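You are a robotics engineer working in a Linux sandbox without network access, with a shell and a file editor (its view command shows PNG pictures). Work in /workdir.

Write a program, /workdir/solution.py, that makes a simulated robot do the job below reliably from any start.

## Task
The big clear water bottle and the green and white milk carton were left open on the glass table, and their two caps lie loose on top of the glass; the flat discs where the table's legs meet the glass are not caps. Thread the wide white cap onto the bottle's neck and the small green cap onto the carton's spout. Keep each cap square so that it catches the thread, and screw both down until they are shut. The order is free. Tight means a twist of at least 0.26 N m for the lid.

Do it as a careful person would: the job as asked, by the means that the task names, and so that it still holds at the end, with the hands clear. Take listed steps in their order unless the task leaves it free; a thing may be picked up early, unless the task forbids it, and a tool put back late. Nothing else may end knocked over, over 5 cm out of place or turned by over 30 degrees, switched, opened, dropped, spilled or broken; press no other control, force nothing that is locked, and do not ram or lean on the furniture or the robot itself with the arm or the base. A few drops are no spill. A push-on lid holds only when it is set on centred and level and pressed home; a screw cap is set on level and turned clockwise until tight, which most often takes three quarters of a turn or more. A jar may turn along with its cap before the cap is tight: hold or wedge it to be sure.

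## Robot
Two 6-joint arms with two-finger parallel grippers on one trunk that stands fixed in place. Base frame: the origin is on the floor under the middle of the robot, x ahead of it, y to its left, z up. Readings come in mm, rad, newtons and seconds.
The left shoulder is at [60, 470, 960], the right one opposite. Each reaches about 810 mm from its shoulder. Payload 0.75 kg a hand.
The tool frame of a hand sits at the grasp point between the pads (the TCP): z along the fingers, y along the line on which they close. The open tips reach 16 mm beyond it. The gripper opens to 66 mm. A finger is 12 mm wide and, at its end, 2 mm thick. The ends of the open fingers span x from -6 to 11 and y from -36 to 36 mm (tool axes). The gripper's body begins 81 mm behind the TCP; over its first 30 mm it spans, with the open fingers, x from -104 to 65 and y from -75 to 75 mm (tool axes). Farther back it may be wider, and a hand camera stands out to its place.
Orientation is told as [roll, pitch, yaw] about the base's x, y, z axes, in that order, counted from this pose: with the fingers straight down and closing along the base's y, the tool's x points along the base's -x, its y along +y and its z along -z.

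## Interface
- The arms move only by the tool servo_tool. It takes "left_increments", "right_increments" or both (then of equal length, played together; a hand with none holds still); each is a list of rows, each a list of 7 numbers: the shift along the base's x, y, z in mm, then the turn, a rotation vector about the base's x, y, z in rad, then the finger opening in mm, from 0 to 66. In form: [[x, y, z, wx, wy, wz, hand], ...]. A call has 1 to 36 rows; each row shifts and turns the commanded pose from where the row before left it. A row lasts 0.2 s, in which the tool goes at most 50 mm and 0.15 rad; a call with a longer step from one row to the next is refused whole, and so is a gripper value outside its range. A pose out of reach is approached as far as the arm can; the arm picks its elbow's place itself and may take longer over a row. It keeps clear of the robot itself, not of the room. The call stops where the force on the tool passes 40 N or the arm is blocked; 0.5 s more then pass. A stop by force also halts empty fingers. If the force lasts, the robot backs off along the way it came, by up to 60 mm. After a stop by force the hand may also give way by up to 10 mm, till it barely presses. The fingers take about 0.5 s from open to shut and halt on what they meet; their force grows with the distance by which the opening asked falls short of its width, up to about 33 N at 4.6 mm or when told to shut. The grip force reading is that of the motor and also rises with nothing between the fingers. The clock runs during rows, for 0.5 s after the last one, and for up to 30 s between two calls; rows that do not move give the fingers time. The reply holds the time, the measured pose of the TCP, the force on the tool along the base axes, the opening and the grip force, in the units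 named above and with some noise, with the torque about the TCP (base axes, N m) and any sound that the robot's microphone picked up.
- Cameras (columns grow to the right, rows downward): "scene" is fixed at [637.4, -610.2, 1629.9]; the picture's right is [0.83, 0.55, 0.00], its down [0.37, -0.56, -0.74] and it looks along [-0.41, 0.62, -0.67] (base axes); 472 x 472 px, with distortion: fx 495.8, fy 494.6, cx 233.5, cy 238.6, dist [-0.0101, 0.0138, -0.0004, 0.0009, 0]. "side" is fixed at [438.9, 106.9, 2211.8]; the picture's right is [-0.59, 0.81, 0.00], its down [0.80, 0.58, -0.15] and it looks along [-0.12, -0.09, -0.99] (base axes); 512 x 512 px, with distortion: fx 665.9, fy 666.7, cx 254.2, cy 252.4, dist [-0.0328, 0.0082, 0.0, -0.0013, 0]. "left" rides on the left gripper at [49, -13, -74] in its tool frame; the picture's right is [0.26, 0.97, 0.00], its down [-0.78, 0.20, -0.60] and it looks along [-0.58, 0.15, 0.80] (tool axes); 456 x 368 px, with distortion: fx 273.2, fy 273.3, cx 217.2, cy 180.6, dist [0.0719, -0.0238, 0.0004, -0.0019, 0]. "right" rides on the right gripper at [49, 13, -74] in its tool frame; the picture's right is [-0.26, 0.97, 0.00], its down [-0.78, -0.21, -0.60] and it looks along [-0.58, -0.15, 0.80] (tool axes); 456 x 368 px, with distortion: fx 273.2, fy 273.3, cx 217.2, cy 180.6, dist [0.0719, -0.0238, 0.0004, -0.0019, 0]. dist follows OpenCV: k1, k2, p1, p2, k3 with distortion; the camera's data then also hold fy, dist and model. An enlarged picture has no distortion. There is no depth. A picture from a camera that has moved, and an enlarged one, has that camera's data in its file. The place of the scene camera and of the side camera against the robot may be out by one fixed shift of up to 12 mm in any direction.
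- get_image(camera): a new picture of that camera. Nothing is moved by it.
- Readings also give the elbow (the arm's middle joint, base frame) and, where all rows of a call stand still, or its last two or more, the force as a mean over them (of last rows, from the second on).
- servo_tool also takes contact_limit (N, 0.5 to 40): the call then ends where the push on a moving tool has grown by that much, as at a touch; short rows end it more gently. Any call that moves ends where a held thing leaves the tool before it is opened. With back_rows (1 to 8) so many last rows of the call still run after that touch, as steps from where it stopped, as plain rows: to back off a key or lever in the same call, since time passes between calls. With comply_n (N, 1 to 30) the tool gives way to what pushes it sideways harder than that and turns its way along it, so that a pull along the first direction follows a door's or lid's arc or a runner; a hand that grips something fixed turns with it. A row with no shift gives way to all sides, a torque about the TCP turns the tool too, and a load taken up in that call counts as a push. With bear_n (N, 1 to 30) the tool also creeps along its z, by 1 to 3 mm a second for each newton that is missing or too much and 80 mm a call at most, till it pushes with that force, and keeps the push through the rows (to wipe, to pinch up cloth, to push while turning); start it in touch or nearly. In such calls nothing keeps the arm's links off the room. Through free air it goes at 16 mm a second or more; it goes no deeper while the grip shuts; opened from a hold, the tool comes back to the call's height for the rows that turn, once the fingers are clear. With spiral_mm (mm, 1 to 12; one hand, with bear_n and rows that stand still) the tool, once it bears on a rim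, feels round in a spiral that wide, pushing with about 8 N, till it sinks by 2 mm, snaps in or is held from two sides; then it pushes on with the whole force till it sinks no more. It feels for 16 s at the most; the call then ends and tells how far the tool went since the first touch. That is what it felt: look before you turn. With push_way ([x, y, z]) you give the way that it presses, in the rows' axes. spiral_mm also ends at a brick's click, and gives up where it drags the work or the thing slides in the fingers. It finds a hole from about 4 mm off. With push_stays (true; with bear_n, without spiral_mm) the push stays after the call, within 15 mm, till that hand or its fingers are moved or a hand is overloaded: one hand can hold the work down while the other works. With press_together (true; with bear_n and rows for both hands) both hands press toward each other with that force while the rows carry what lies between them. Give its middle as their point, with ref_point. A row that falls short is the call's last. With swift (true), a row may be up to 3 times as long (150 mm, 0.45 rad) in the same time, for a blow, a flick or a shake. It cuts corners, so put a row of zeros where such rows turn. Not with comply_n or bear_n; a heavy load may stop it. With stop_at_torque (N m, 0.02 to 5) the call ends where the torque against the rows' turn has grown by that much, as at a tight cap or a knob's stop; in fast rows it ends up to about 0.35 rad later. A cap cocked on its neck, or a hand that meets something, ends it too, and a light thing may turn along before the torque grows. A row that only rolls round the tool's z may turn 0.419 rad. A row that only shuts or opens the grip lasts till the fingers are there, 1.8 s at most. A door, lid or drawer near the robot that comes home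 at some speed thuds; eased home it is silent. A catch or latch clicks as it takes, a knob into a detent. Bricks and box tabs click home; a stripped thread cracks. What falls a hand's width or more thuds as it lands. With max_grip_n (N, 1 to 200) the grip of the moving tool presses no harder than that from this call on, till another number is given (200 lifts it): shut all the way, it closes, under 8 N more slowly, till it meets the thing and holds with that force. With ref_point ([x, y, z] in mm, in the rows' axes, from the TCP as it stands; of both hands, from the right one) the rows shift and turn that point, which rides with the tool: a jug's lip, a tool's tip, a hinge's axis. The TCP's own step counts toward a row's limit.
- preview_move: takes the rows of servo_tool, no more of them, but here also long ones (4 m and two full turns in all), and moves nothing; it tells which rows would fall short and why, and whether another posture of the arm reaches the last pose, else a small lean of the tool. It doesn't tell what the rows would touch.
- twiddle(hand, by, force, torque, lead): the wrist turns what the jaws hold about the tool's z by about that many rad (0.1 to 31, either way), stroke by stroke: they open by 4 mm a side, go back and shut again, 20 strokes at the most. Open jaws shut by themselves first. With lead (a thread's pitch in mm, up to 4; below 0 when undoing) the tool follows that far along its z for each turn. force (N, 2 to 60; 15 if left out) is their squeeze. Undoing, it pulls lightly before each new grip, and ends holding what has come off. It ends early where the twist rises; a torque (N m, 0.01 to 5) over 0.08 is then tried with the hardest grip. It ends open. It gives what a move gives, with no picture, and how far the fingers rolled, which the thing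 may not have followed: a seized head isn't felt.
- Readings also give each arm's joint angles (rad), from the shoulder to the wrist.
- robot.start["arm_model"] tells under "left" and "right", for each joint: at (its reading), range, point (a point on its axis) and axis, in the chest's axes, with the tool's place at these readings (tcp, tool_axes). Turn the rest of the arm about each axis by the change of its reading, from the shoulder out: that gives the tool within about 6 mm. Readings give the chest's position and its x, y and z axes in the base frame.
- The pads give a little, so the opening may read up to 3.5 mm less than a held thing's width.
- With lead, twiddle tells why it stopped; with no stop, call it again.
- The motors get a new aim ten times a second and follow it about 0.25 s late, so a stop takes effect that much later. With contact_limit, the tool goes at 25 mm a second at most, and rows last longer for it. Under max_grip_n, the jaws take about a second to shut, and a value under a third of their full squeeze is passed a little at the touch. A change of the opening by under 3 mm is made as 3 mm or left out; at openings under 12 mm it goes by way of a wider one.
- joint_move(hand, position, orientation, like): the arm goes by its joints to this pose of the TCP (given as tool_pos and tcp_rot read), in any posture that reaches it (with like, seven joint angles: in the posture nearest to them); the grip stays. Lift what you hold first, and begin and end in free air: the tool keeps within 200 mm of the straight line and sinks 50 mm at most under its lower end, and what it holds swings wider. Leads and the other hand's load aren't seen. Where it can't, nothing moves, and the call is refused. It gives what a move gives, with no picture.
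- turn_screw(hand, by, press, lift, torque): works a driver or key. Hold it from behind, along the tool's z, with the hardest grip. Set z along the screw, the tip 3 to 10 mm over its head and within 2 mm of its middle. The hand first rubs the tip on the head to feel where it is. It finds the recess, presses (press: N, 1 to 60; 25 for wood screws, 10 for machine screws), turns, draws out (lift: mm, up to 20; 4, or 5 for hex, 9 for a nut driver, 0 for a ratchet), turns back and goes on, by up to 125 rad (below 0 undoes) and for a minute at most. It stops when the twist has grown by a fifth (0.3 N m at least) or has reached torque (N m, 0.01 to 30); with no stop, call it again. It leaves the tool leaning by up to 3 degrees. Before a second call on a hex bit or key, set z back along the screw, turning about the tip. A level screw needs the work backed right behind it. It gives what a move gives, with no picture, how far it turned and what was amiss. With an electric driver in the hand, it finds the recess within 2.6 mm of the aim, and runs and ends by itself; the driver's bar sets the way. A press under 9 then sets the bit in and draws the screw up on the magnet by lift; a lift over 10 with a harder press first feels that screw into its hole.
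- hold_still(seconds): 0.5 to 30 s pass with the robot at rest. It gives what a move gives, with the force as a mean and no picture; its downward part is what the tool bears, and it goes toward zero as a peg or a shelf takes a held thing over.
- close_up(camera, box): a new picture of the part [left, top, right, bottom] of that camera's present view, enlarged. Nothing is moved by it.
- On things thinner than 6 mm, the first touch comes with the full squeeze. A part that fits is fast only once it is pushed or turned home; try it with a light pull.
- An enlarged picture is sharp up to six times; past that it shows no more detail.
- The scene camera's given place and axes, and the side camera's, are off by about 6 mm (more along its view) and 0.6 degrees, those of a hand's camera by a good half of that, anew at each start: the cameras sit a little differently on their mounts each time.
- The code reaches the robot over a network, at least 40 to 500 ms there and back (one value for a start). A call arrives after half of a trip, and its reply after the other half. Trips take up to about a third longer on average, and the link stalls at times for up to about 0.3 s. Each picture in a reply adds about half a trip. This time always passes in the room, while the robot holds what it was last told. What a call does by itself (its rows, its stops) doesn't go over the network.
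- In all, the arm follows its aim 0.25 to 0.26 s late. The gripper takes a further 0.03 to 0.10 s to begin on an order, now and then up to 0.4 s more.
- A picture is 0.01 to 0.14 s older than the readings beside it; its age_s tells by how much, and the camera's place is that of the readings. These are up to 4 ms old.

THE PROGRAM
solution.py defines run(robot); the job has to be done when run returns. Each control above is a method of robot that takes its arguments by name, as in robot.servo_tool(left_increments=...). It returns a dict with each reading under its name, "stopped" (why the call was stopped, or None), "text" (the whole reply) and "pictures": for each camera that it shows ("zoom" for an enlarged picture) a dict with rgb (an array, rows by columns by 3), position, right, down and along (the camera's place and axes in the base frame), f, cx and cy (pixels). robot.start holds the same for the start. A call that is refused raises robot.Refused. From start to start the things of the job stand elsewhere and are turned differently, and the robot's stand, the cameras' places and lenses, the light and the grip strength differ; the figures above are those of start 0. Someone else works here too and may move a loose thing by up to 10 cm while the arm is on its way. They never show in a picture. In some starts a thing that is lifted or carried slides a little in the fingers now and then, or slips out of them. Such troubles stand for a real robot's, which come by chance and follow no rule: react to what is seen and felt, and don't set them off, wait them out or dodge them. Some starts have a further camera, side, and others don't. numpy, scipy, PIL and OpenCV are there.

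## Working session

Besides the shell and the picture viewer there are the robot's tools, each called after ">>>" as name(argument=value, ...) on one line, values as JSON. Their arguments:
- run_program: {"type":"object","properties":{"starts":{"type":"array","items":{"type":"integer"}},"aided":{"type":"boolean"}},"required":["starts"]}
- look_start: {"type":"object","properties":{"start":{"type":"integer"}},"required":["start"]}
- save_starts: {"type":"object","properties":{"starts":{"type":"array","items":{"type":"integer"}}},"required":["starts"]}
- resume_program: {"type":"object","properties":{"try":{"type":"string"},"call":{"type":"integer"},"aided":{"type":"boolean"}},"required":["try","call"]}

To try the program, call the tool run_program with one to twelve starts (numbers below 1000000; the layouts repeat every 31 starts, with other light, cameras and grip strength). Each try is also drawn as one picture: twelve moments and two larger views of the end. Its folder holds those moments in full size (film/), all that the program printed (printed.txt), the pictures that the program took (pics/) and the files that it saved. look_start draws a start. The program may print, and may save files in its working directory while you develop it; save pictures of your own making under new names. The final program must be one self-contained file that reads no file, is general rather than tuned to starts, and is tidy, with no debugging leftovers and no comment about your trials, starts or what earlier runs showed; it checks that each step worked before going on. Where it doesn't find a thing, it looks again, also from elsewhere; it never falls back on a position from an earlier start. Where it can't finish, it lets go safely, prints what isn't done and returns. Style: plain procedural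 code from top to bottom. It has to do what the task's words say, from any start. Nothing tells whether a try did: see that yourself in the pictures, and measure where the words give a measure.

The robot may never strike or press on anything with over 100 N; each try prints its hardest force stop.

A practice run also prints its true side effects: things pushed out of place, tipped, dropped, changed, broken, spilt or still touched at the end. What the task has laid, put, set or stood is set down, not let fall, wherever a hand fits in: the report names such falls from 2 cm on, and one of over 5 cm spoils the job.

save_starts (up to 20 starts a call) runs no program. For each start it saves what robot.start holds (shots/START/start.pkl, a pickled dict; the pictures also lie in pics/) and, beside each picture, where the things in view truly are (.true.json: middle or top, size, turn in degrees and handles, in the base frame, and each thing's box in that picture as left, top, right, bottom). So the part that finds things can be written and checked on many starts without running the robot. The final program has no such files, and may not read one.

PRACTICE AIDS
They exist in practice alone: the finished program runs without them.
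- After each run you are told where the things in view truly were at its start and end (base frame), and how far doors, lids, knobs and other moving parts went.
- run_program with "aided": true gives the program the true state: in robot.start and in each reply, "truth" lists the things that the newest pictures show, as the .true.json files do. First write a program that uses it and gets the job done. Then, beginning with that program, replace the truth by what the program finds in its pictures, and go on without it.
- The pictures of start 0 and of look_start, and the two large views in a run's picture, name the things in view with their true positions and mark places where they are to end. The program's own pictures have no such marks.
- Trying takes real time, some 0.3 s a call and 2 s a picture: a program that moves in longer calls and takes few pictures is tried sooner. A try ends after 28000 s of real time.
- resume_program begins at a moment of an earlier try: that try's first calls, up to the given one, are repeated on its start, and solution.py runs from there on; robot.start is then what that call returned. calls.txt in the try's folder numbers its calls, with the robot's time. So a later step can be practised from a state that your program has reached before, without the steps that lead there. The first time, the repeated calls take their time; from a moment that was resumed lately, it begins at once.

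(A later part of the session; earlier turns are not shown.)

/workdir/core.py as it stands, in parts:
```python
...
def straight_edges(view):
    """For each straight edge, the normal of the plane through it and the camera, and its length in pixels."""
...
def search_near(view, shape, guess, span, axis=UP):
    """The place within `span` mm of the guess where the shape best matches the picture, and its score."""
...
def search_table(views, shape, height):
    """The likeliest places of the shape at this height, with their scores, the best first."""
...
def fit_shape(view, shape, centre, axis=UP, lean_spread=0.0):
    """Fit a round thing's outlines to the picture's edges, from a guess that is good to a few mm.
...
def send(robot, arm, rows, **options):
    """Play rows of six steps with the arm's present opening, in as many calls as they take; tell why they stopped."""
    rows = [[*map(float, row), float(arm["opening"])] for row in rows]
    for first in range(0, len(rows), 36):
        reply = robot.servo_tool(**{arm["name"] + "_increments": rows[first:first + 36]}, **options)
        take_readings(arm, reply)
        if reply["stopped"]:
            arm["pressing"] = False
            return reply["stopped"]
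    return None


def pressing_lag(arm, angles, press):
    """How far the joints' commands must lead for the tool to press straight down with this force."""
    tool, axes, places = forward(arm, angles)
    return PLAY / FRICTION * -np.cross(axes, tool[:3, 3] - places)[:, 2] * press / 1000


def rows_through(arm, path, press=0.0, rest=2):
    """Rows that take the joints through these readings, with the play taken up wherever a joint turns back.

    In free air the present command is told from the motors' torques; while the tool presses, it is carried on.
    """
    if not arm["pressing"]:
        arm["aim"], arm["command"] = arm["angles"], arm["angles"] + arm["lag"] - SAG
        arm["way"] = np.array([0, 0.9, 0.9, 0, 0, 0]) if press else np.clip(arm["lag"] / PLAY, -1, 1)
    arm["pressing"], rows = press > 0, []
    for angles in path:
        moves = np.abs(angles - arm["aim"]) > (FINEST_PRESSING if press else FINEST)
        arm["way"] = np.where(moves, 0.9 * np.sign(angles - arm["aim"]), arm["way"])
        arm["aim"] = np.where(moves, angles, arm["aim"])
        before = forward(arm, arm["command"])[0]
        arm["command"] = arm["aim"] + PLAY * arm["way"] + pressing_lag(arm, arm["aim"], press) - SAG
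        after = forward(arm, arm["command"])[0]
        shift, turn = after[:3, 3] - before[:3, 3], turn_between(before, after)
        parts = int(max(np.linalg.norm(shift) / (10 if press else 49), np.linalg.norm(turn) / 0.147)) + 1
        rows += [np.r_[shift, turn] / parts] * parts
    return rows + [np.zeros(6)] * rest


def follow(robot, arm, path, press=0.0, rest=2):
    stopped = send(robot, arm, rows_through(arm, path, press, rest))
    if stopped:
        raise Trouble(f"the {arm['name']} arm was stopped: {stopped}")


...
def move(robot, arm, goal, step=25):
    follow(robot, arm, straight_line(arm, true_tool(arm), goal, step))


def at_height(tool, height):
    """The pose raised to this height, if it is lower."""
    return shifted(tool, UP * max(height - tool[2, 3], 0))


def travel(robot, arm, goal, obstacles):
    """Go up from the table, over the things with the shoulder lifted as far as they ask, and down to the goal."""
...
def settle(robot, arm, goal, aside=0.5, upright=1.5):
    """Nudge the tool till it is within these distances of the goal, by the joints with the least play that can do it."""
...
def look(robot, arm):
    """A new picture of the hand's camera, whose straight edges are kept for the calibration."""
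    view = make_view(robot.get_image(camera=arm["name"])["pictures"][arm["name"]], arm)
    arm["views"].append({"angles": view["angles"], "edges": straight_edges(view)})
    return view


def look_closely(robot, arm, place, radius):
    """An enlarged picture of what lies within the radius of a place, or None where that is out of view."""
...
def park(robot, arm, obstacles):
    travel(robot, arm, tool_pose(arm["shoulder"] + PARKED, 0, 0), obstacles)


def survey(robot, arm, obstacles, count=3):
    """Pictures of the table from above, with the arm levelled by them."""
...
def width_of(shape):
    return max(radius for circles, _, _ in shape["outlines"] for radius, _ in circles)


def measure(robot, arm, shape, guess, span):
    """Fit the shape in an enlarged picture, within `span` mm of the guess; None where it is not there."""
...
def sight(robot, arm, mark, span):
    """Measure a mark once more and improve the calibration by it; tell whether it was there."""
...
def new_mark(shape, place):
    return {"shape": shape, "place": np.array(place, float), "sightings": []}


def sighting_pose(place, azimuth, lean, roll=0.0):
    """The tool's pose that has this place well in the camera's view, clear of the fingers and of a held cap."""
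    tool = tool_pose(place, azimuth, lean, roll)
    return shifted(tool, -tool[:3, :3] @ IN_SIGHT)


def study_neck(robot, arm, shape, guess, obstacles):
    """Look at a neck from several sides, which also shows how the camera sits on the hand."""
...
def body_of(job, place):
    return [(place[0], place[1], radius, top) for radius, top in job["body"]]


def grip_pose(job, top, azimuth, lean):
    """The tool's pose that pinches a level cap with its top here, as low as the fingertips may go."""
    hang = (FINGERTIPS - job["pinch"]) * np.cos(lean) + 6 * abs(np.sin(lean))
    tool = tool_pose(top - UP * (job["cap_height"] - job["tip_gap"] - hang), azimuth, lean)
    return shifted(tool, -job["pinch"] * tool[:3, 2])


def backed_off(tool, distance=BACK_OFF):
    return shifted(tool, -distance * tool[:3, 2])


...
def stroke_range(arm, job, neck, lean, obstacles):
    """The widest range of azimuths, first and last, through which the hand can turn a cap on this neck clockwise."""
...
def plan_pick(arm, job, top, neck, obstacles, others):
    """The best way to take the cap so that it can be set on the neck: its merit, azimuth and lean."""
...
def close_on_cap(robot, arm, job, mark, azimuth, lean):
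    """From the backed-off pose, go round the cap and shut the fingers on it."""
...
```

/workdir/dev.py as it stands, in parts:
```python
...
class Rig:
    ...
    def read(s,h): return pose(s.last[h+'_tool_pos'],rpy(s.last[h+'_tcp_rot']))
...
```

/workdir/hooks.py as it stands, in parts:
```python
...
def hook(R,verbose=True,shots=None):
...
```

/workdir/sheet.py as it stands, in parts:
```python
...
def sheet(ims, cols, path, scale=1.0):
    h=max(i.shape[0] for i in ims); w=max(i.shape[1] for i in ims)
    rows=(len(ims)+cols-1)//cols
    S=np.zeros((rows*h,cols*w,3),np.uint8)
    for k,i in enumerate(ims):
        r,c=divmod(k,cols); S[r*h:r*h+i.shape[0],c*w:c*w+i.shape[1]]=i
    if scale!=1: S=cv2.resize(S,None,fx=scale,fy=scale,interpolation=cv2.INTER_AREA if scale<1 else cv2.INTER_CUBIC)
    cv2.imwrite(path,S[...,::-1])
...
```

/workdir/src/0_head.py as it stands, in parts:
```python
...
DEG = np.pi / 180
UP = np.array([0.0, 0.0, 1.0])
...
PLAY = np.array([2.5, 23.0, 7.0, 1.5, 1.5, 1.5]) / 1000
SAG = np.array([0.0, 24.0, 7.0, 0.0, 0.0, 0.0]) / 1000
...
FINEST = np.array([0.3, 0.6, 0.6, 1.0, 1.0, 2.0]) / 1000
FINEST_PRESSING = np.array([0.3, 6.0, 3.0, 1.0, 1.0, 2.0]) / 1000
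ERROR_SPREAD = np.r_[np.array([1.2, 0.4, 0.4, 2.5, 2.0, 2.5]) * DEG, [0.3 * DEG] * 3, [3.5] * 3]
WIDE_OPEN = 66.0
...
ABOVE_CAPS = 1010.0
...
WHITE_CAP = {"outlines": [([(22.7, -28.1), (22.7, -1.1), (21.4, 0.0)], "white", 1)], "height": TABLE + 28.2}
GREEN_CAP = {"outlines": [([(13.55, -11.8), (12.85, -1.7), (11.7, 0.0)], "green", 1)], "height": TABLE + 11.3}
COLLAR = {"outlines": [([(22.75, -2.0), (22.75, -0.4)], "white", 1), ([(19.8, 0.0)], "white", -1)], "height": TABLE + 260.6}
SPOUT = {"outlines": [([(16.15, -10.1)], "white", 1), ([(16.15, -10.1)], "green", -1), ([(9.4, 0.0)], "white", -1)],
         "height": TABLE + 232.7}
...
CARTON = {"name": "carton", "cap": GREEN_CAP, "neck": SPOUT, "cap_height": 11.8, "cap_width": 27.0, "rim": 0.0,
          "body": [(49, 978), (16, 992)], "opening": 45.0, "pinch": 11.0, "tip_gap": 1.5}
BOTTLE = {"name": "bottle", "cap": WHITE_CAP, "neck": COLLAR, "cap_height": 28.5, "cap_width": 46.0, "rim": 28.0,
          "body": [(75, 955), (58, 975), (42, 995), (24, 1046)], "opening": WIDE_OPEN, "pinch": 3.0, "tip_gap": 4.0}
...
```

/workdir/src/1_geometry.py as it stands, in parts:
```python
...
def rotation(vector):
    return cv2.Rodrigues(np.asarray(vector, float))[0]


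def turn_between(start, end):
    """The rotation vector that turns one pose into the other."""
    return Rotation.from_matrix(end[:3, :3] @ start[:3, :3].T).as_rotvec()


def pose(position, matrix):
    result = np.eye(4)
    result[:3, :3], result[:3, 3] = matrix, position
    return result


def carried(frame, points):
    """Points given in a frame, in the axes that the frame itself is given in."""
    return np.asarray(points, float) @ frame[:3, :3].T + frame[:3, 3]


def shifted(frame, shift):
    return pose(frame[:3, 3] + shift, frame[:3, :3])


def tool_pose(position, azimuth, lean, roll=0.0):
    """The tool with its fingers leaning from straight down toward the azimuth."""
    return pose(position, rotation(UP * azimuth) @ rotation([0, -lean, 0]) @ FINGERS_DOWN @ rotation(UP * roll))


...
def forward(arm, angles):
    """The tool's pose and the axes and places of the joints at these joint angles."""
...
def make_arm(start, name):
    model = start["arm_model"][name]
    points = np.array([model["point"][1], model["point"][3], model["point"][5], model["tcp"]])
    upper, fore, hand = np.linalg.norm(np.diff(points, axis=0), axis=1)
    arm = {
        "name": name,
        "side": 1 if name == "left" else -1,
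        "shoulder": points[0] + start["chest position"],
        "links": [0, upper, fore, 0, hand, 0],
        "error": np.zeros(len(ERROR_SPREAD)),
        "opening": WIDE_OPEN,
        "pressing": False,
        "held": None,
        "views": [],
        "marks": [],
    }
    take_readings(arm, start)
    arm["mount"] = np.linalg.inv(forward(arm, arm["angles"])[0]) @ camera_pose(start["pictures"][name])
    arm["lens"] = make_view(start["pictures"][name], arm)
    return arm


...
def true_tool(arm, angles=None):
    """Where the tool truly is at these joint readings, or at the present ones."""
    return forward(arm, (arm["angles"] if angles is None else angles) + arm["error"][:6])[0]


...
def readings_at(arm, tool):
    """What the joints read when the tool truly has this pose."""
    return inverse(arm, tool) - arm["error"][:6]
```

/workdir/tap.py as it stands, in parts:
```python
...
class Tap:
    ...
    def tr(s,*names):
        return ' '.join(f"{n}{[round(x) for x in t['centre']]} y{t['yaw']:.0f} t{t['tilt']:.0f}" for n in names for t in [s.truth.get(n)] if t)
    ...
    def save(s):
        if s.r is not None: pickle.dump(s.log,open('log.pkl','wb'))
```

```bash
cd /workdir; tail -45 runs/025_start3/printed.txt | cut -c1-230; echo; tail -42 runs/024_start3/printed.txt | cut -c1-230; cat calls.py; cat layouts.py; cat plan0.py
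```

```text
[41|76] inhand [-2.2   0.7   6.93] [ 0. -0. -1.] 0.8933333333333333 0.8333333333333334 [0.25 0.38 0.52]
[43|76] measure 983 ok [465.52 144.96 981.77] [-1.03  0.91 -0.16] m0.86 s0.80
[43|76] neck [466.57 144.78 981.89] gc[444, 132, 1056] y101 t3 carton[467, 146, 866] y-35 t0
[53|95] [0.04 0.09 3.34] -> [ 0.02  0.66 -1.16] [ 17.7 -15.   19.2] gc[467, 147, 988] y136 t0 carton[467, 146, 867] y-35 t0
[58|102] [ 0.42 -0.04  1.66] -> [ 0.47 -0.35 -5.21] [ 23.3 -20.    8.9] gc[467, 147, 984] y136 t0 carton[467, 147, 867] y-35 t0
[59|109] 4 -165.2 [-0.53 -0.07 -5.54] tilt [-0.11  0.04] [-7.6  7.6  4.6] t6 -0.03 [-0.42 -0.22 -0.05] 26.3  gc[466, 147, 984] y136 t0 carton[466, 147, 866] y-35 t0 
        dq [ -1.23  -8.88  16.56   1.14 -11.12   0.29]
[60|111] 4 -135.5 [-0.24  0.28 -5.81] tilt [-0.18 -0.08] [ 0.1 -0.5 11.8] t6 0.06 [ 0.22 -0.02  0.07] 26.3  gc[466, 147, 984] y106 t0 carton[466, 147, 867] y-35 t0 
        dq [ -1.01  -9.9   19.26  -1.2  -13.15  -3.9 ]
[61|112] 4 -105.4 [ 0.57  0.57 -6.19] tilt [-0.4  -0.04] [-8.5  7.1  6.4] t6 0.03 [ 0.2  -0.15  0.03] 26.3  gc[467, 147, 983] y76 t1 carton[467, 147, 867] y-35 t0 
        dq [-0.15 -6.82 15.16 -3.06 -8.73 -1.9 ]
[62|114] 4 -75.1 [ 1.86 -0.   -6.33] tilt [-0.73 -0.29] [-11.9   9.8   2.8] t6 0.06 [-0.25 -0.39  0.04] 26.3  gc[468, 146, 983] y45 t1 carton[467, 147, 867] y-35 t0 
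        dq [ 2.67 -1.89  7.   -9.99 -3.73  3.35]
[63|116] 4 -45.1 [ 2.   -0.49 -6.5 ] tilt [-1.26 -0.05] [-19.6  16.   -2.3] t6 0.05 [-0.78 -0.43  0.02] 26.3  gc[467, 146, 983] y16 t1 carton[467, 146, 867] y-35 t0 
        dq [  3.34   6.63  -7.3  -12.58  12.     3.44]
[64|117] 4 -15.2 [ 1.65 -1.   -6.97] tilt [-1.66  0.06] [ 0.1 -0.3  9.4] t6 0.03 [-0.12  0.32  0.04] 26.3  gc[467, 146, 983] y-13 t1 carton[467, 146, 867] y-36 t0 
        dq [  4.23  10.36 -12.2  -15.35  19.73   0.11]
[65|119] 4 14.7 [ 1.5  -1.26 -7.3 ] tilt [-1.71  0.35] [-16.5  12.5   1.8] t6 0.06 [-0.41  0.01  0.06] 26.3  gc[466, 146, 982] y-43 t1 carton[467, 147, 867] y-37 t0 
        dq [  3.8   13.05 -15.8  -11.92  24.49  -1.05]
[66|120] 4 44.7 [ 1.19 -1.06 -7.7 ] tilt [-1.5   0.91] [-17.2  15.1   1.7] t6 0.03 [-0.36  0.04  0.03] 26.3  gc[466, 147, 982] y-74 t1 carton[467, 146, 867] y-39 t0 
        dq [  1.45  15.22 -18.26  -2.04  28.11  -0.85]
[67|122] 4 74.5 [ 0.9  -0.98 -8.02] tilt [-1.11  1.39] [ 1.3  0.3 10.7] t6 0.03 [0.3  0.46 0.07] 26.3  gc[467, 147, 981] y-104 t1 carton[467, 147, 867] y-39 t0 
        dq [ -1.75  16.15 -18.83   8.77  27.59  -5.22]
[68|123] 10 74.7 [ 1.   -1.08 -8.12] tilt [-0.99  1.34] [-6.1  6.1 15.2] t6 0.05 [0.15 0.25 0.07] 26.3  gc[467, 147, 981] y-104 t1 carton[467, 146, 867] y-39 t0 
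        dq [ -2.01  14.51 -15.61   9.37  23.86  -1.52]
[69|125] 15 74.9 [ 1.71 -1.49 -8.61] tilt [-0.92  1.19] [-0.2 -0.1 22.9] t6 0.07 [0.2  0.16 0.08] 26.3  gc[467, 146, 981] y-105 t0 carton[467, 146, 866] y-39 t0 
        dq [ -1.23  15.72 -16.14   8.02  20.5    2.06]
[70|126] 18 74.9 [ 1.71 -1.39 -8.71] tilt [-0.92  1.19] [ 4.  -3.7 31.3] t6 -0.08 [ 0.16  0.37 -0.05] 26.3  gc[467, 146, 981] y-105 t0 carton[467, 146, 866] y-39 t0 
        dq [ -1.09  15.32 -15.11   8.01  19.86   2.17]
[71|127] 18 82.1 [ 2.13 -1.57 -8.32] tilt [-0.71  1.09] [-0.7  0.1  1.7] t6 -0.04 [ 0.    0.07 -0.04] 26.3 stopped in row 2 (left hand):  gc[468, 146, 981] y-113 t0 carton[468, 146, 867] y-39 t0 
        dq [ -1.06  14.53 -15.05   9.07  16.72 -10.53]
[72|129] 18 90.1 [ 0.81 -1.54 -8.5 ] tilt [-0.72  0.37] [ 1.9 -0.3 13.1] t6 0.16 [ 0.09 -0.12  0.16] 26.3  gc[467, 146, 981] y-121 t0 carton[467, 146, 866] y-40 t0 
        dq [  1.48   1.43   8.52  -0.87  -1.49 -11.32]
[73|130] 18 98.1 [-0.42 -1.58 -8.68] tilt [-0.79  0.29] [ 2.8 -2.9 14.2] t6 0.18 [ 0.14 -0.11  0.18] 26.3  gc[466, 146, 981] y-129 t0 carton[466, 146, 867] y-43 t0 
        dq [  0.81  -2.3   15.64  -2.7   -4.8  -12.11]
[74|131] 18 105.9 [-0.83 -1.17 -8.77] tilt [-0.91  0.38] [-4.1  2.  10.9] t6 0.26 [-0.11 -0.29  0.24] 26.3  gc[465, 147, 981] y-137 t0 carton[465, 147, 866] y-47 t0 
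        dq [  1.09  -1.41  14.42  -2.91  -1.85 -15.58]
[75|132] 18 113.4 [-1.1  -0.74 -8.86] tilt [-0.99  0.41] [-1.7  1.5 12.5] t6 0.30 [0.09 0.1  0.31] 26.3  gc[465, 147, 981] y-145 t0 carton[465, 147, 866] y-51 t0 
        dq [  1.54  -1.37  14.68  -3.24  -0.76 -23.87]
[76|133] 18 121.6 [-0.88  0.51 -8.73] tilt [-1.15  0.43] [-4.5  3.9  8.9] t6 0.28 [-0.01 -0.03  0.28] 26.3  gc[466, 148, 981] y-153 t0 carton[466, 148, 866] y-59 t0 
        dq [  4.24  -0.71  13.16  -4.75   2.53 -19.84]
[77|134] 18 130.0 [-0.84  1.22 -8.71] tilt [-1.4   0.63] [-11.2  11.1   6.1] t6 0.23 [ 0.09 -0.25  0.22] 26.3  gc[466, 149, 981] y-161 t0 carton[466, 149, 866] y-67 t0 
        dq [  5.22   4.31   4.44  -4.69  11.78 -13.13]
[78|135] 0 130.8 [-1.04  0.7  -8.38] tilt [-1.37  0.38] [  1.1   0.5 -11.4] t6 0.08 [ 0.16 -0.1   0.08] 26.3  gc[466, 148, 981] y-162 t1 carton[465, 148, 867] y-68 t0 
        dq [ 5.43  2.08  7.2  -7.84  8.19  0.78]

        dq [ -1.68 -10.28  19.07   2.57 -14.64  -0.23] lag [  2.62  38.46 -12.61  -3.33  13.29   0.41] est [-0.17 38.04 17.23 -0.53 -2.32 -0.31]
[61|112] j6 -135.2 [ 0.84  1.7  -5.8 ] tilt [-0.64 -0.5 ] [-14.9  13.1  -2.9] t6 0.03 [-0.06 -0.54  0.01] 26.3  gc[468, 148, 984] y106 t1 carton[467, 148, 867] y-35 t0 
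        dq [  6.62  -8.26  16.4  -11.88 -10.13 524.35] lag [-5.69 36.43 -9.94 11.12  8.78 -0.57] est [-1.28 26.29 -0.58 -3.41  1.63  0.51]
[62|113] j6 -104.6 [ 2.12  1.65 -5.73] tilt [-1.74 -0.79] [-1.5  0.9  6.9] t6 0.04 [ 0.17 -0.26  0.04] 26.3  gc[469, 148, 984] y76 t1 carton[467, 149, 867] y-39 t1 
        dq [  13.      7.36  -10.92  -27.78   13.59 1058.51] lag [-12.07  20.82  17.39  27.02 -14.95 -11.13] est [ 0.46 32.15  7.35 -3.44  0.34  0.83]
[63|115] j6 -74.8 [ 2.42  2.27 -6.11] tilt [-3.2  -0.31] [-21.7  17.2  -5.8] t6 0.05 [-0.46 -0.68  0.03] 26.3  gc[468, 148, 983] y46 t1 carton[467, 149, 867] y-41 t1 
        dq [  17.27   30.63  -50.09  -37.03   54.86 1578.22] lag [-16.34  -2.46  56.55  36.27 -56.21  -7.24] est [ 0.29 28.14 -1.98 -0.8   2.92  0.85]
[64|117] j6 -44.8 [ 2.75  2.09 -6.45] tilt [-3.96  0.54] [-21.8  17.5  -5.5] t6 0.09 [-0.27 -0.58  0.07] 26.3  gc[468, 148, 983] y16 t1 carton[467, 149, 867] y-41 t1 
        dq [  16.22   51.06  -84.84  -33.62   88.79 2102.76] lag [-15.29 -22.89  91.3   32.86 -90.15  -8.18] est [ 0.02 29.39 -1.28 -1.85  2.21  1.68]
[65|119] j6 -15.3 [ 3.94  2.79 -6.82] tilt [-4.23  1.89] [-14.5  12.5  -2.6] t6 0.08 [ 0.09 -0.32  0.05] 26.3  gc[469, 150, 983] y-14 t1 carton[467, 150, 867] y-41 t1 
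        dq [  13.54   72.7  -121.98  -17.94  122.51 2617.2 ] lag [ -12.61  -44.52  128.44   17.18 -123.86    0.97] est [-1.17 25.8   0.71 -3.18  0.69  1.41]
[66|121] j6 14.4 [ 5.05  3.08 -6.87] tilt [-3.68  3.12] [-23.2  20.4  -6.4] t6 0.06 [-0.17 -0.75  0.  ] 26.3  gc[470, 151, 983] y-44 t2 carton[468, 150, 867] y-41 t1 
        dq [   7.95   82.48 -139.35    4.98  135.7  3136.28] lag [  -7.01  -54.3   145.82   -5.73 -137.06    5.5 ] est [-2.14 30.4  -1.1  -3.91  2.46  1.22]
[67|123] j6 44.5 [ 5.02  0.62 -7.4 ] tilt [-2.57  3.81] [ 17.3 -13.3  16.8] t6 0.08 [ 0.22 -0.11  0.07] 26.3  gc[470, 149, 982] y-75 t2 carton[468, 149, 867] y-42 t1 
        dq [  -2.38   82.36 -137.55   26.29  126.43 3660.29] lag [   3.31  -54.19  144.01  -27.05 -127.79    5.09] est [-1.67 31.67 13.49 -2.85 -0.21  1.53]
[68|124] j6 74.1 [ 4.35 -0.08 -7.73] tilt [-1.54  3.83] [ 21.3 -17.5  19.1] t6 0.04 [ 0.12 -0.07  0.03] 26.3  gc[470, 148, 982] y-105 t2 carton[468, 150, 867] y-44 t1 
        dq [  -7.33   67.09 -109.24   37.49   99.8  4177.73] lag [   8.27  -38.91  115.7   -38.25 -101.15   11.24] est [-0.66 30.71 15.24 -1.61 -0.09  0.66]
[69|126] j2 74.5 [ 4.14 -0.08 -7.84] tilt [-1.45  3.81] [ 13.9 -11.   17.1] t6 0.07 [ 0.1  -0.08  0.06] 26.3  gc[470, 148, 982] y-106 t2 carton[468, 150, 867] y-44 t1 
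        dq [  -7.82   64.12 -103.58   38.07   95.58 4184.07] lag [  8.76 -23.95 110.05 -38.83 -96.93   4.9 ] est [-1.06 38.79 14.64 -1.55 -0.03  1.24]
[70|127] j2 74.6 [ 4.34 -0.38 -7.94] tilt [-1.44  3.8 ] [ 18.6 -13.7  24.8] t6 0.02 [0.04 0.13 0.03] 26.3  gc[470, 148, 982] y-106 t2 carton[468, 150, 867] y-44 t1 
        dq [  -8.05   65.95 -106.54   38.19   96.53 4185.96] lag [  8.98 -13.78 113.   -38.95 -97.89   3.02] est [-2.92 58.02 21.24  0.56 -0.46  0.3 ]
[71|129] j2 74.5 [ 4.14 -0.05 -7.98] tilt [-1.35  4.02] [-3.7  4.7 14.5] t6 0.02 [-0.42 -0.42 -0.03] 26.3  gc[470, 148, 982] y-107 t2 carton[468, 150, 867] y-44 t1 
        dq [  -9.29   65.11 -104.76   42.02   96.77 4185.23] lag [ 10.22  -0.94 111.23 -42.78 -98.13   3.74] est [-2.29 66.06 15.08  0.61  2.11  0.43]
[72|130] j2 74.7 [ 4.35 -0.25 -7.99] tilt [-1.29  3.99] [-0.9  1.3 23.3] t6 -0.01 [-0.21 -0.32 -0.05] 26.3  gc[470, 148, 982] y-107 t2 carton[468, 150, 867] y-44 t1 
        dq [  -9.48   65.44 -105.37   42.39   95.92 4187.13] lag [ 10.41  10.73 111.84 -43.15 -97.27   1.85] est [-0.78 90.71 22.88 -0.46  1.37 -0.22]
[73|132] j6 78.8 [ 4.54 -0.05 -7.9 ] tilt [-1.15  3.93] [ 15.1 -12.   10.8] t6 -0.08 [ 0.14  0.27 -0.05] 26.1 stopped in row 4 (left hand):  gc[470, 148, 982] y-111 t2 carton[468, 150, 867] y-44 t1 
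        dq [  -9.07   63.08 -101.51   42.99   91.88 4260.14] lag [ 10.    13.09 107.98 -43.75 -93.23  16.1 ] est [-1.13 13.93  8.5   0.85 -1.04 -1.52]
Traceback (most recent call last):
  File "solution.py", line 58, in run
    try: prog(R,shots)
         ~~~~^^^^^^^^^
  File "solution.py", line 55, in prog
    for k in range(12): go(E[5]*5*DEG,'j6',2)
                        ~~^^^^^^^^^^^^^^^^^^^
  File "solution.py", line 50, in go
    if st: raise Trouble(st)
           ^^^^^^^^^^^^^^^^^
core.Trouble: stopped in row 4 (left hand): the force on the tool passed its limit at 40 N (the readings are from after the stop); the commanded pose is now the measured one
from tap import *
import sys
from core import *
log=load(sys.argv[1]); a,b=int(sys.argv[2]),int(sys.argv[3]); arms={h:make_arm(log[0][2],h) for h in('left','right')}
for n,(m,k,r) in enumerate(log):
    if m!='servo_tool': 
        if a<=n<=b: print(n,m)
        continue
    h='left' if 'left_increments' in k else 'right'; rows=np.array(k[h+'_increments']); q0=arms[h]['angles']; take_readings(arms[h],r)
    if a<=n<=b: print(n,h[0],len(rows),rows[:,:3].sum(0),np.array(r[h+'_tool_pos']),'dq',((arms[h]['angles']-q0)*1000).round(1),'F',np.array(r[h+'_force']),'M',np.array(r[h+'_moment']),r[h+'_width'],(r['stopped'] or '')[:60],{x:y for x,y in k.items() if 'incr' not in x} or '')
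import pickle,json,glob,numpy as np
def layout(i):
    T={}
    for f in glob.glob(f'/workdir/shots/{i}/pics/*.true.json'):
        for t in json.load(open(f))['things']:
            n={'big water bottle':'bottle','milk carton':'carton'}.get(t['name']) or (('wc' if max(t['size'])>38 else 'gc') if t['name']=='lid' else None)
            if n: T[n]=np.array([*t['centre'][:2],t['yaw']],float)
    if 'wc' not in T: T['wc']=np.array([T['bottle'][0]-120,T['bottle'][1]-130,0])
    if 'gc' not in T: T['gc']=np.array([T['bottle'][0]-140,T['bottle'][1]+100,0])
    return T
from core import *
from layouts import *
np.set_printoptions(precision=2,suppress=True,linewidth=170)
st=pickle.load(open('shots/0/start.pkl','rb')); arms={h:make_arm(st,h) for h in('left','right')}
for h in arms: print(arms[h]['angles'],st[h+'_joint angles'],arms[h]['links'])
def obst(T):
    b,c=T['bottle'],T['carton']
    return [(b[0],b[1],r,z) for r,z in((75,955),(58,975),(42,995),(24,1042))],[(c[0],c[1],r,z) for r,z in((49,978),(16,990))]
for i in range(31):
    T=layout(i); B,C=obst(T); out=f'{i:2d} '+' '.join(f'{k[0]}{v[:2].astype(int)}' for k,v in sorted(T.items()))
    for cap,neck,z,zn,op,other in(('gc','carton',768,995,45,B),('wc','bottle',770,1030,66,C)):
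        arm=min(arms.values(),key=lambda a:np.hypot(*(T[neck][:2]-a['shoulder'][:2])))
        res=[]
        for lean in (0,-10,-20,20,30,40):
            az=np.arange(0,360,10)*DEG
            c=[min(room_at(arm,tool_pose([*T[cap][:2],zz],a,lean*DEG),B+C,op) for zz in (z,z+40,z+80,z+130,z+180,1010)) for a in az]
            rng=sum(min(room_at(arm,tool_pose([*T[neck][:2],zz],a,lean*DEG),other,op) for zz in(zn,zn+30))>10 for a in az)*10
            res.append(f'{max(max(c),-99):3.0f}/{rng:3d}')
        out+=f' | {arm["name"][0]} '+' '.join(res)
    print(out)
```

View /workdir/start0/pics/000_scene.png

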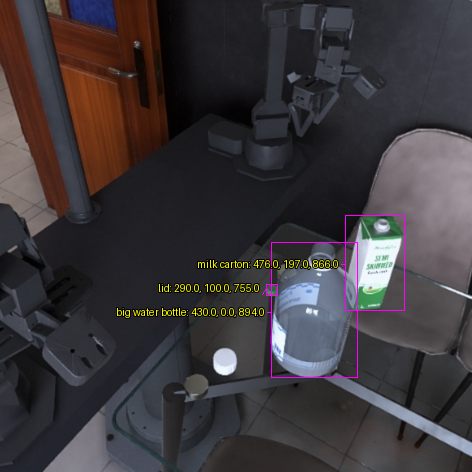

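```bash
cd /workdir; cp solution.py old/e_press2.py
python - <<'E'
import re
p='src/4_motion.py'; s=open(p).read()
a=s.index('def rows_through'); b=s.index('def follow')
s=s[:a]+'''def rows_through(arm, path, press=0.0, rest=2):
    """Rows that take the joints through these readings, with the play taken up wherever a joint turns back."""
    aim, command, rows = arm["angles"], arm["angles"] + arm["lag"] - SAG, []
    way = PRESSING_WAY if press else np.clip(arm["lag"] / PLAY, -1, 1)
    for angles in path:
        moves = np.abs(angles - aim) > (FINEST_PRESSING if press else FINEST)
        way, aim = np.where(moves, 0.9 * np.sign(angles - aim), way), np.where(moves, angles, aim)
        before, command = forward(arm, command)[0], aim + PLAY * way + pressing_lag(arm, aim, press) - SAG
        after = forward(arm, command)[0]
        shift, turn = after[:3, 3] - before[:3, 3], turn_between(before, after)
        parts = int(max(np.linalg.norm(shift) / (15 if press else 49), np.linalg.norm(turn) / 0.147)) + 1
        rows += [np.r_[shift, turn] / parts] * parts
    return rows + [np.zeros(6)] * rest


'''+s[b:]
s=s.replace('''            arm["pressing"] = False\n''','')
open(p,'w').write(s)
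p='src/1_geometry.py'; s=open(p).read(); s=s.replace('''        "pressing": False,\n''',''); open(p,'w').write(s)
p='src/0_head.py'; s=open(p).read(); s=s.replace('ERROR_SPREAD =','PRESSING_WAY = np.array([0.0, 0.9, 0.0, 0.0, 0.0, 0.0])\nERROR_SPREAD =',1); open(p,'w').write(s)
p='src/6_job.py'; s=open(p).read()
s+='''

def fit_held(robot, arm):
    """The held cap's centre and axis in the tool's frame as a picture shows them, or None where it does not."""
    held, tool = arm["held"], true_tool(arm)
    view = look_closely(robot, arm, carried(tool, held["centre"]) - 5 * UP, 1.25 * width_of(held["shape"]) + 12)
    tool = true_tool(arm, view["angles"])
    axis = tool[:3, :3] @ held["axis"]
    fit = fit_shape(view, held["shape"], search_near(view, held["shape"], carried(tool, held["centre"]), 6, axis)[0], axis, 0.04)
    if fit["match"] < 0.45:
        return None
    return carried(np.linalg.inv(tool), fit["centre"]), fit["axis"] @ tool[:3, :3]


def cap_pose(arm, top, azimuth, lean):
    """The tool's pose that holds the cap level with its top here."""
    turn = tool_pose(top, azimuth, lean)[:3, :3]
    turn = rotation(np.cross(turn @ arm["held"]["axis"], UP)) @ turn
    return pose(top - turn @ arm["held"]["centre"], turn)


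def held_top(arm):
    return carried(true_tool(arm), arm["held"]["centre"])


def along_ray(fit, height):
    """Where the ray from the camera through a fitted centre meets this height."""
    camera = fit["view"]["pose"][:3, 3]
    return camera + (fit["centre"] - camera) * (height - camera[2]) / (fit["centre"][2] - camera[2])
'''
open(p,'w').write(s)
E
./build.sh
cat > solution.py <<'E'
import sys; sys.path.insert(0,'/workdir')
from tap import *
import core as C
from core import *
from hooks import hook
from sheet import sheet
def prog(R,shots):
    say,_=hook(R,True,shots); job=BOTTLE
    arms={h:make_arm(R.start,h) for h in('left','right')}
    for arm in arms.values(): v=arm['lens']; arm['views'].append({'angles':v['angles'],'edges':straight_edges(v)})
    park(R,arms['right'],[]); arm=arms['left']
    views=survey(R,arm,[])
    P={k:search_table(views,s,s['height'])[0][0] for k,s in dict(gc=GREEN_CAP,wc=WHITE_CAP,b=COLLAR,c=SPOUT).items()}; say(P,R.tr('wc','bottle'))
    others=body_of(CARTON,P['c']); obst=others+body_of(BOTTLE,P['b'])
    name=max(arms,key=lambda h:C.plan_pick(arms[h],job,P['wc'],P['b'],obst,others)[0])
    if name=='right':
        park(R,arm,obst); arm=arms['right']; views=survey(R,arm,obst)
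    neck=C.study_neck(R,arm,COLLAR,P['b'],obst); obst=others+body_of(BOTTLE,neck['place'])
    cap=new_mark(WHITE_CAP,P['wc'])
    _,az,lean=C.plan_pick(arm,job,cap['place'],neck['place'],obst,others)
    arm['opening']=job['opening']
    C.travel(R,arm,at_height(backed_off(grip_pose(job,cap['place'],az,lean)),ABOVE_CAPS),obst); look(R,arm); C.sight(R,arm,cap,25)
    C.move(R,arm,backed_off(grip_pose(job,cap['place'],az,lean))); look(R,arm); C.sight(R,arm,cap,8); say('cap',cap['place'],R.tr('wc'))
    C.close_on_cap(R,arm,job,cap,az,lean); say('held',arm['held']['centre'],arm['held']['axis'],arm['width'],true_tool(arm)[:3,3],R.tr('wc'))
    say(fit_held(R,arm))
    C.move(R,arm,shifted(true_tool(arm),30*UP)); say(fit_held(R,arm),R.tr('wc'))
    first,last=stroke_range(arm,job,neck['place'],lean,others); say('range',first/DEG,last/DEG)
    C.travel(R,arm,sighting_pose(neck['place']+10*UP,first,lean),obst); say(fit_held(R,arm),R.tr('wc')); look(R,arm); C.sight(R,arm,neck,10); say('neck',neck['place'],R.tr('wc','bottle'))
def run(robot):
    R=Tap(robot); shots=[]
    try: prog(R,shots)
    finally: R.save(); sheet([s[1] for s in shots],4,'fits.png')
E
```

```text
(no output)
```

>>> run_program(starts=[0], aided=true)

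```text
start 0: the program ran to its end; ended at 92 s after 52 calls; force stops 0; side effects: water jug/cap is still touched; picture: runs/026_start0/film.png
truly, at the start (base frame, mm): big water bottle middle [430.0, 0.0, 894.0], turned -90.0 degrees; milk carton middle [476.0, 197.0, 866.0], turned 40.0 degrees; lid middle [290.0, 100.0, 755.0], turned -90.0 degrees
truly, at the end (base frame, mm): big water bottle middle [430.0, 0.0, 894.0], turned -90.0 degrees; milk carton middle [476.0, 197.0, 866.0], turned 40.0 degrees; lid middle [427.0, -48.0, 1094.0], turned -129.0 degrees; lid middle [290.0, 100.0, 755.0], turned -90.0 degrees
[8|18] {'gc': array([282. ,  90. , 761.3]), 'wc': array([ 304. , -144. ,  778.2]), 'b': array([ 420. ,   -8. , 1010.6]), 'c': array([466. , 186. , 982.7])} bottle[430, 0, 894] y-90 t0
[8|18] plan left -14.0 300 35 0.2s
[8|18] plan right 6.0 130 35 0.3s
[19|48] measure 1011 ok [ 430.73   -3.79 1014.54] [10.73  4.21  3.94] m0.72 s1.00
[22|52] measure 1011 ok [ 432.43   -3.58 1012.44] [0.83 0.65 1.4 ] m0.71 s1.00
[25|59] measure 1011 ok [ 433.53   -3.37 1010.97] [2.39 0.6  0.04] m0.79 s1.00
[28|64] measure 1011 ok [ 432.7    -3.71 1010.83] [ 0.49  0.32 -0.06] m0.76 s1.00
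[31|67] measure 1011 ok [ 433.58   -5.37 1010.64] [ 0.11  0.05 -0.25] m0.79 s1.00
[31|67] neck [ 433.44   -5.55 1010.91] err [-0.05  0.1   0.14 -2.03  0.6   0.53  0.17 -0.26  0.01] [ 2.05 -0.16  1.37]
[31|67] plan right 6.0 130 35 0.3s
[33|72] measure 778 NO
[36|75] measure 778 ok [ 310.57 -134.13  779.15] [6.57 9.87 0.95] m0.88 s1.00
[36|75] cap [ 307.81 -133.14  778.35] wc[310, -130, 764] y-90 t0
[38|78] settle True 1 [0.61 0.69 1.14] [-0.24 -0.29 -0.46]
[44|84] settle True 5 [0.11 0.02 0.23] [-0.61 -0.25  0.56]
[45|86] held [-5.07  0.   -5.65] [-0.57  0.   -0.82] 44.6 [ 308.69 -133.64  770.82] wc[309, -129, 764] y-90 t0
[46|86] (array([-5.22,  1.06, -4.58]), array([-0.57,  0.01, -0.82]))
[48|87] (array([-5.18,  1.01, -4.67]), array([-0.57,  0.01, -0.82])) wc[310, -129, 795] y-90 t1
[48|87] range 91.51644854380484 11.516448543804849
[50|92] (array([-5.18,  0.85, -4.37]), array([-0.58,  0.  , -0.82])) wc[427, -48, 1094] y-129 t1
[52|92] measure 1011 ok [ 430.31   -3.43 1009.94] [-0.28  0.1  -0.34] m0.82 s0.71
[52|92] neck [ 431.17   -3.77 1010.25] wc[427, -48, 1094] y-129 t1 bottle[430, 0, 894] y-90 t0
```

View /workdir/runs/026_start0/fits.png

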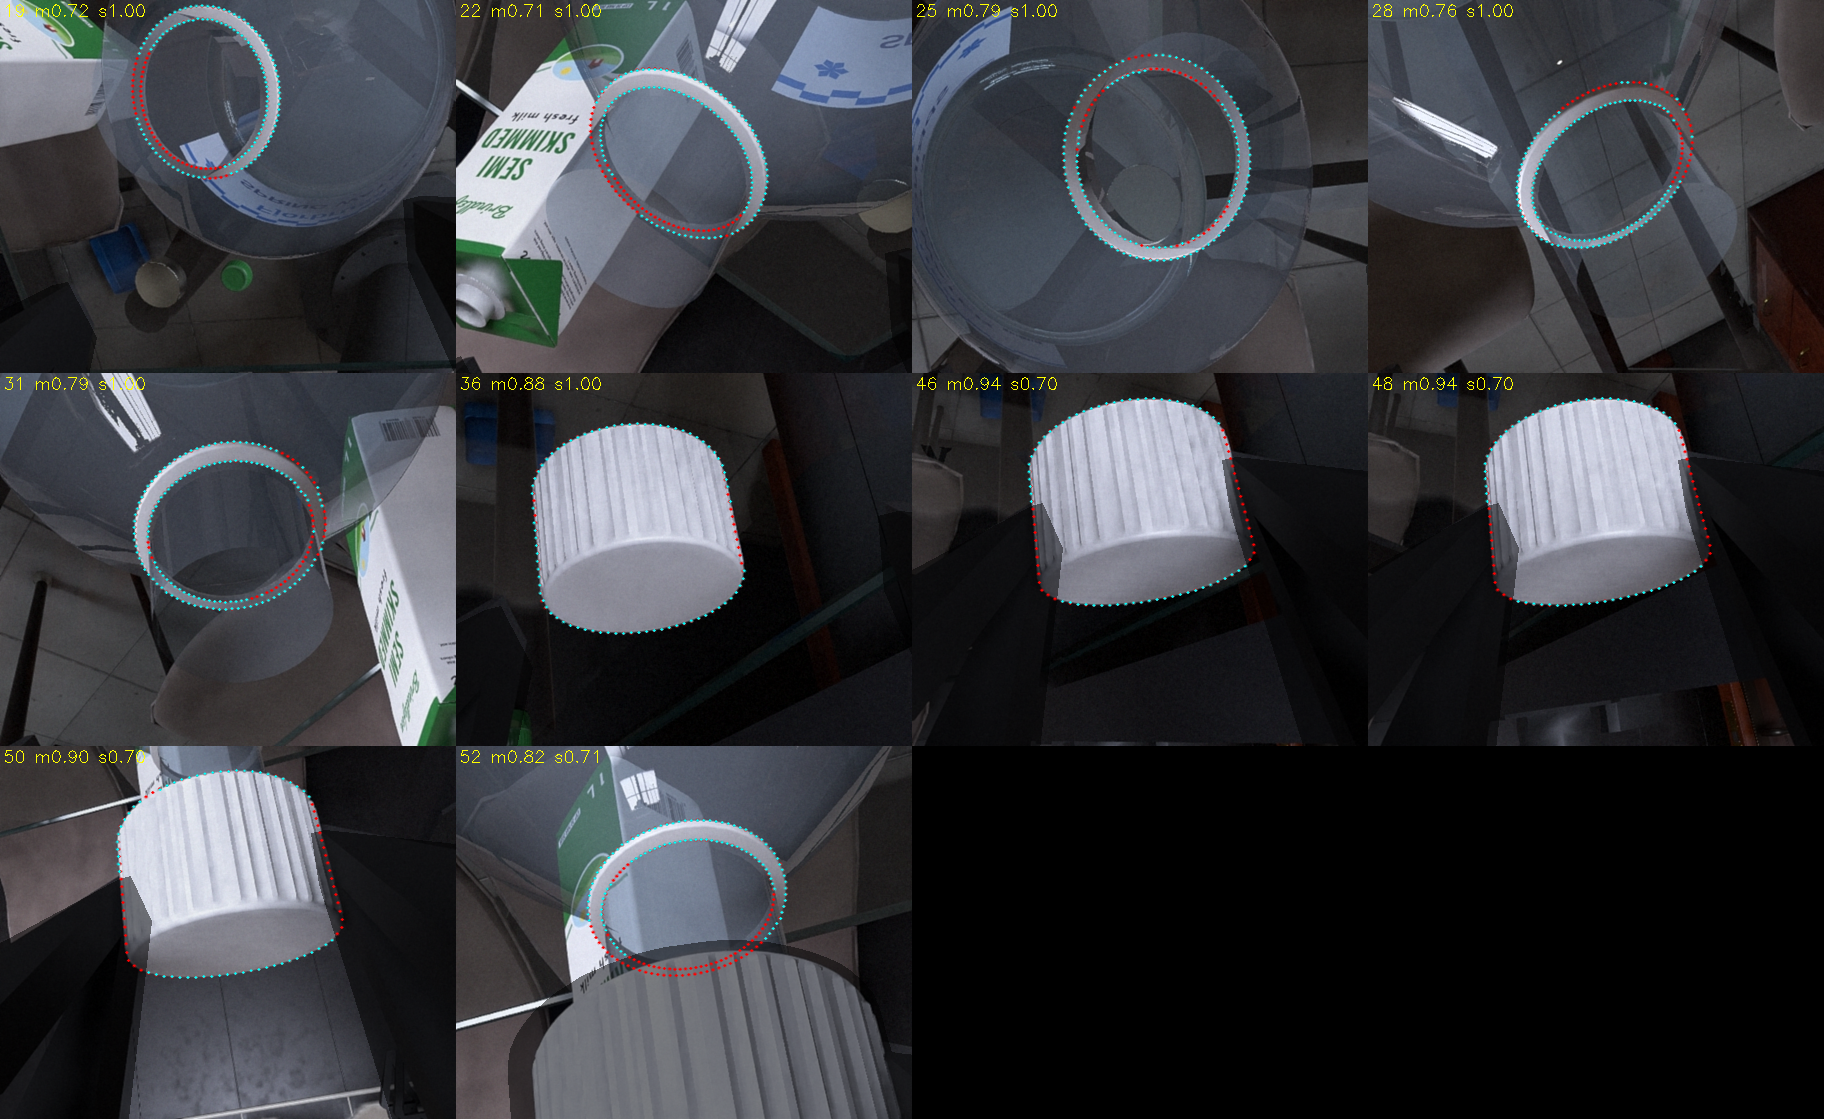

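View /workdir/runs/026_start0/film.png

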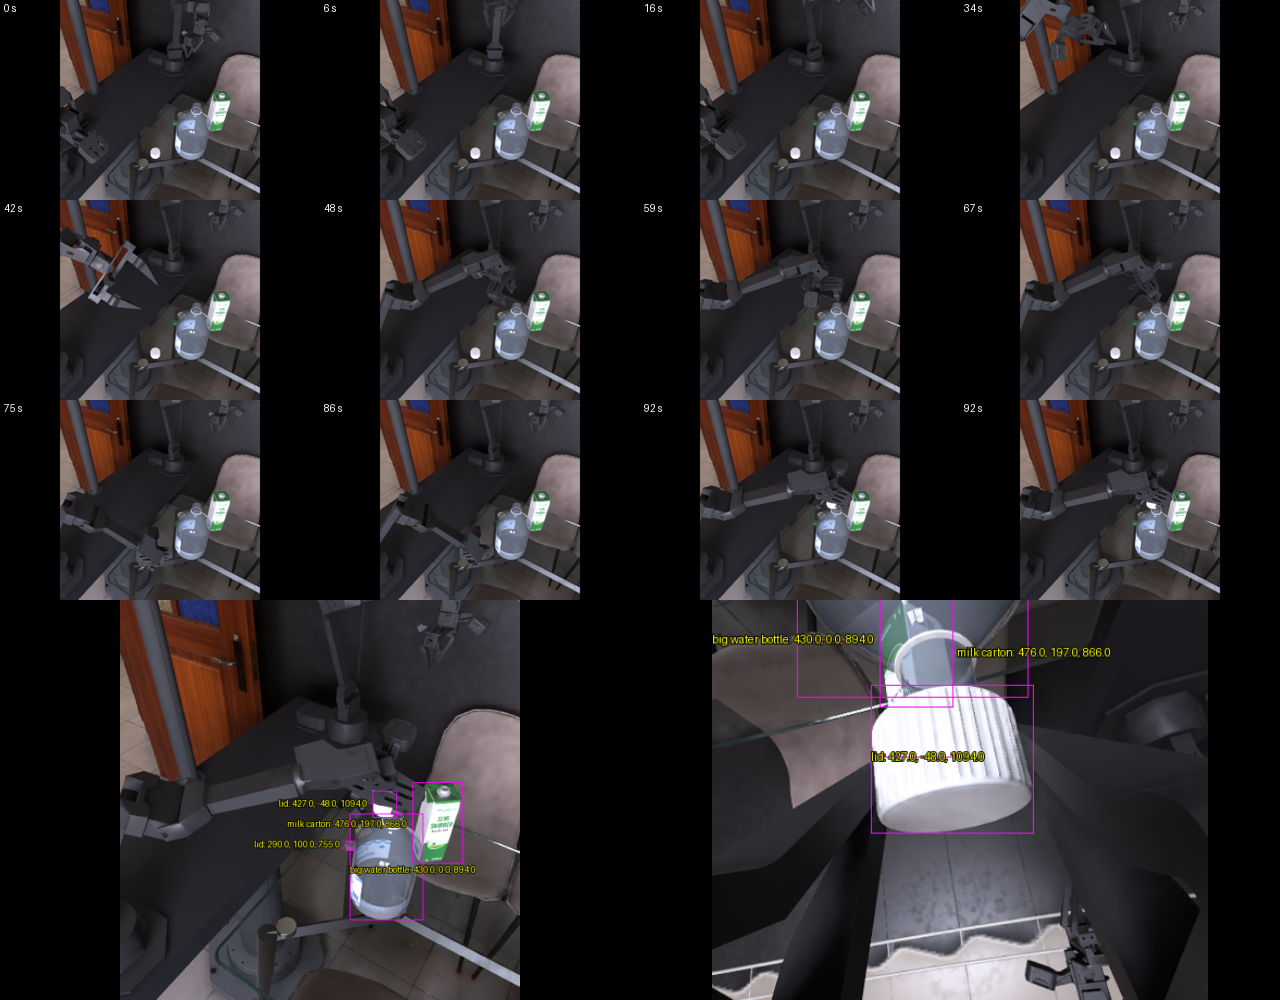

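```bash
cd /workdir; python - <<'E'
s=open('solution.py').read()
a=s.index('    C.travel(R,arm,sighting_pose(neck')
b=s.index('def run(robot)')
s=s[:a]+'''    C.travel(R,arm,sighting_pose(neck['place']+10*UP,first,lean),obst); h=fit_held(R,arm); look(R,arm); fit=C.measure(R,arm,COLLAR,neck['place'],10)
    arm['held']['centre'],arm['held']['axis']=h; place=along_ray(fit,neck['place'][2]); say(h,place)
    rim=place+UP*job['rim']
    def foot(): return held_top(arm)-UP*job['cap_height']-rim
    def above(az,gap): return cap_pose(arm,rim+UP*(job['cap_height']+gap),az,lean)
    say,_=hook(R,False,shots); C.settle=C.settle.plain
    C.move(R,arm,above(first,10),10)
    for k in range(3):
        C.settle(R,arm,above(first,3),0.5,1.2); f0=foot()
        C.move(R,arm,above(first,-8),3); say(f0,'->',foot(),arm['force'],R.tr('wc','bottle'))
        if foot()[2]<-2.5: break
        C.move(R,arm,above(first,3),3)
    def show(tag,st):
        T=forward(arm,arm['angles'])[0]; U=true_tool(arm)
        say(tag,foot(),'tilt',(U[:3,:3]@arm['held']['axis'])[:2]/DEG,arm['force'],'t6 %.2f'%(-arm['moment']@T[:3,2]),arm['moment'],arm['width'],(st or '')[:30],R.tr('wc','bottle'),[l for l in R.last['text'].split('\\n') if 'sound' in l] or '')
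    for k in range(5):
        show('press',send(R,arm,rows_through(arm,[readings_at(arm,above(first,foot()[2]-(3 if k<4 else 0)))],4,2)))
    az=first
    while az>last+1e-3:
        z=foot()[2]; path=[readings_at(arm,above(az-a*DEG,z)) for a in (4,8,12,16)]; az-=16*DEG
        show(round(az/DEG),send(R,arm,rows_through(arm,path,4,1)))
'''+s[b:].replace("Tap(robot)","Tap(robot,'026_start0',52)")
open('solution.py','w').write(s)
E
```

```text
(no output)
```

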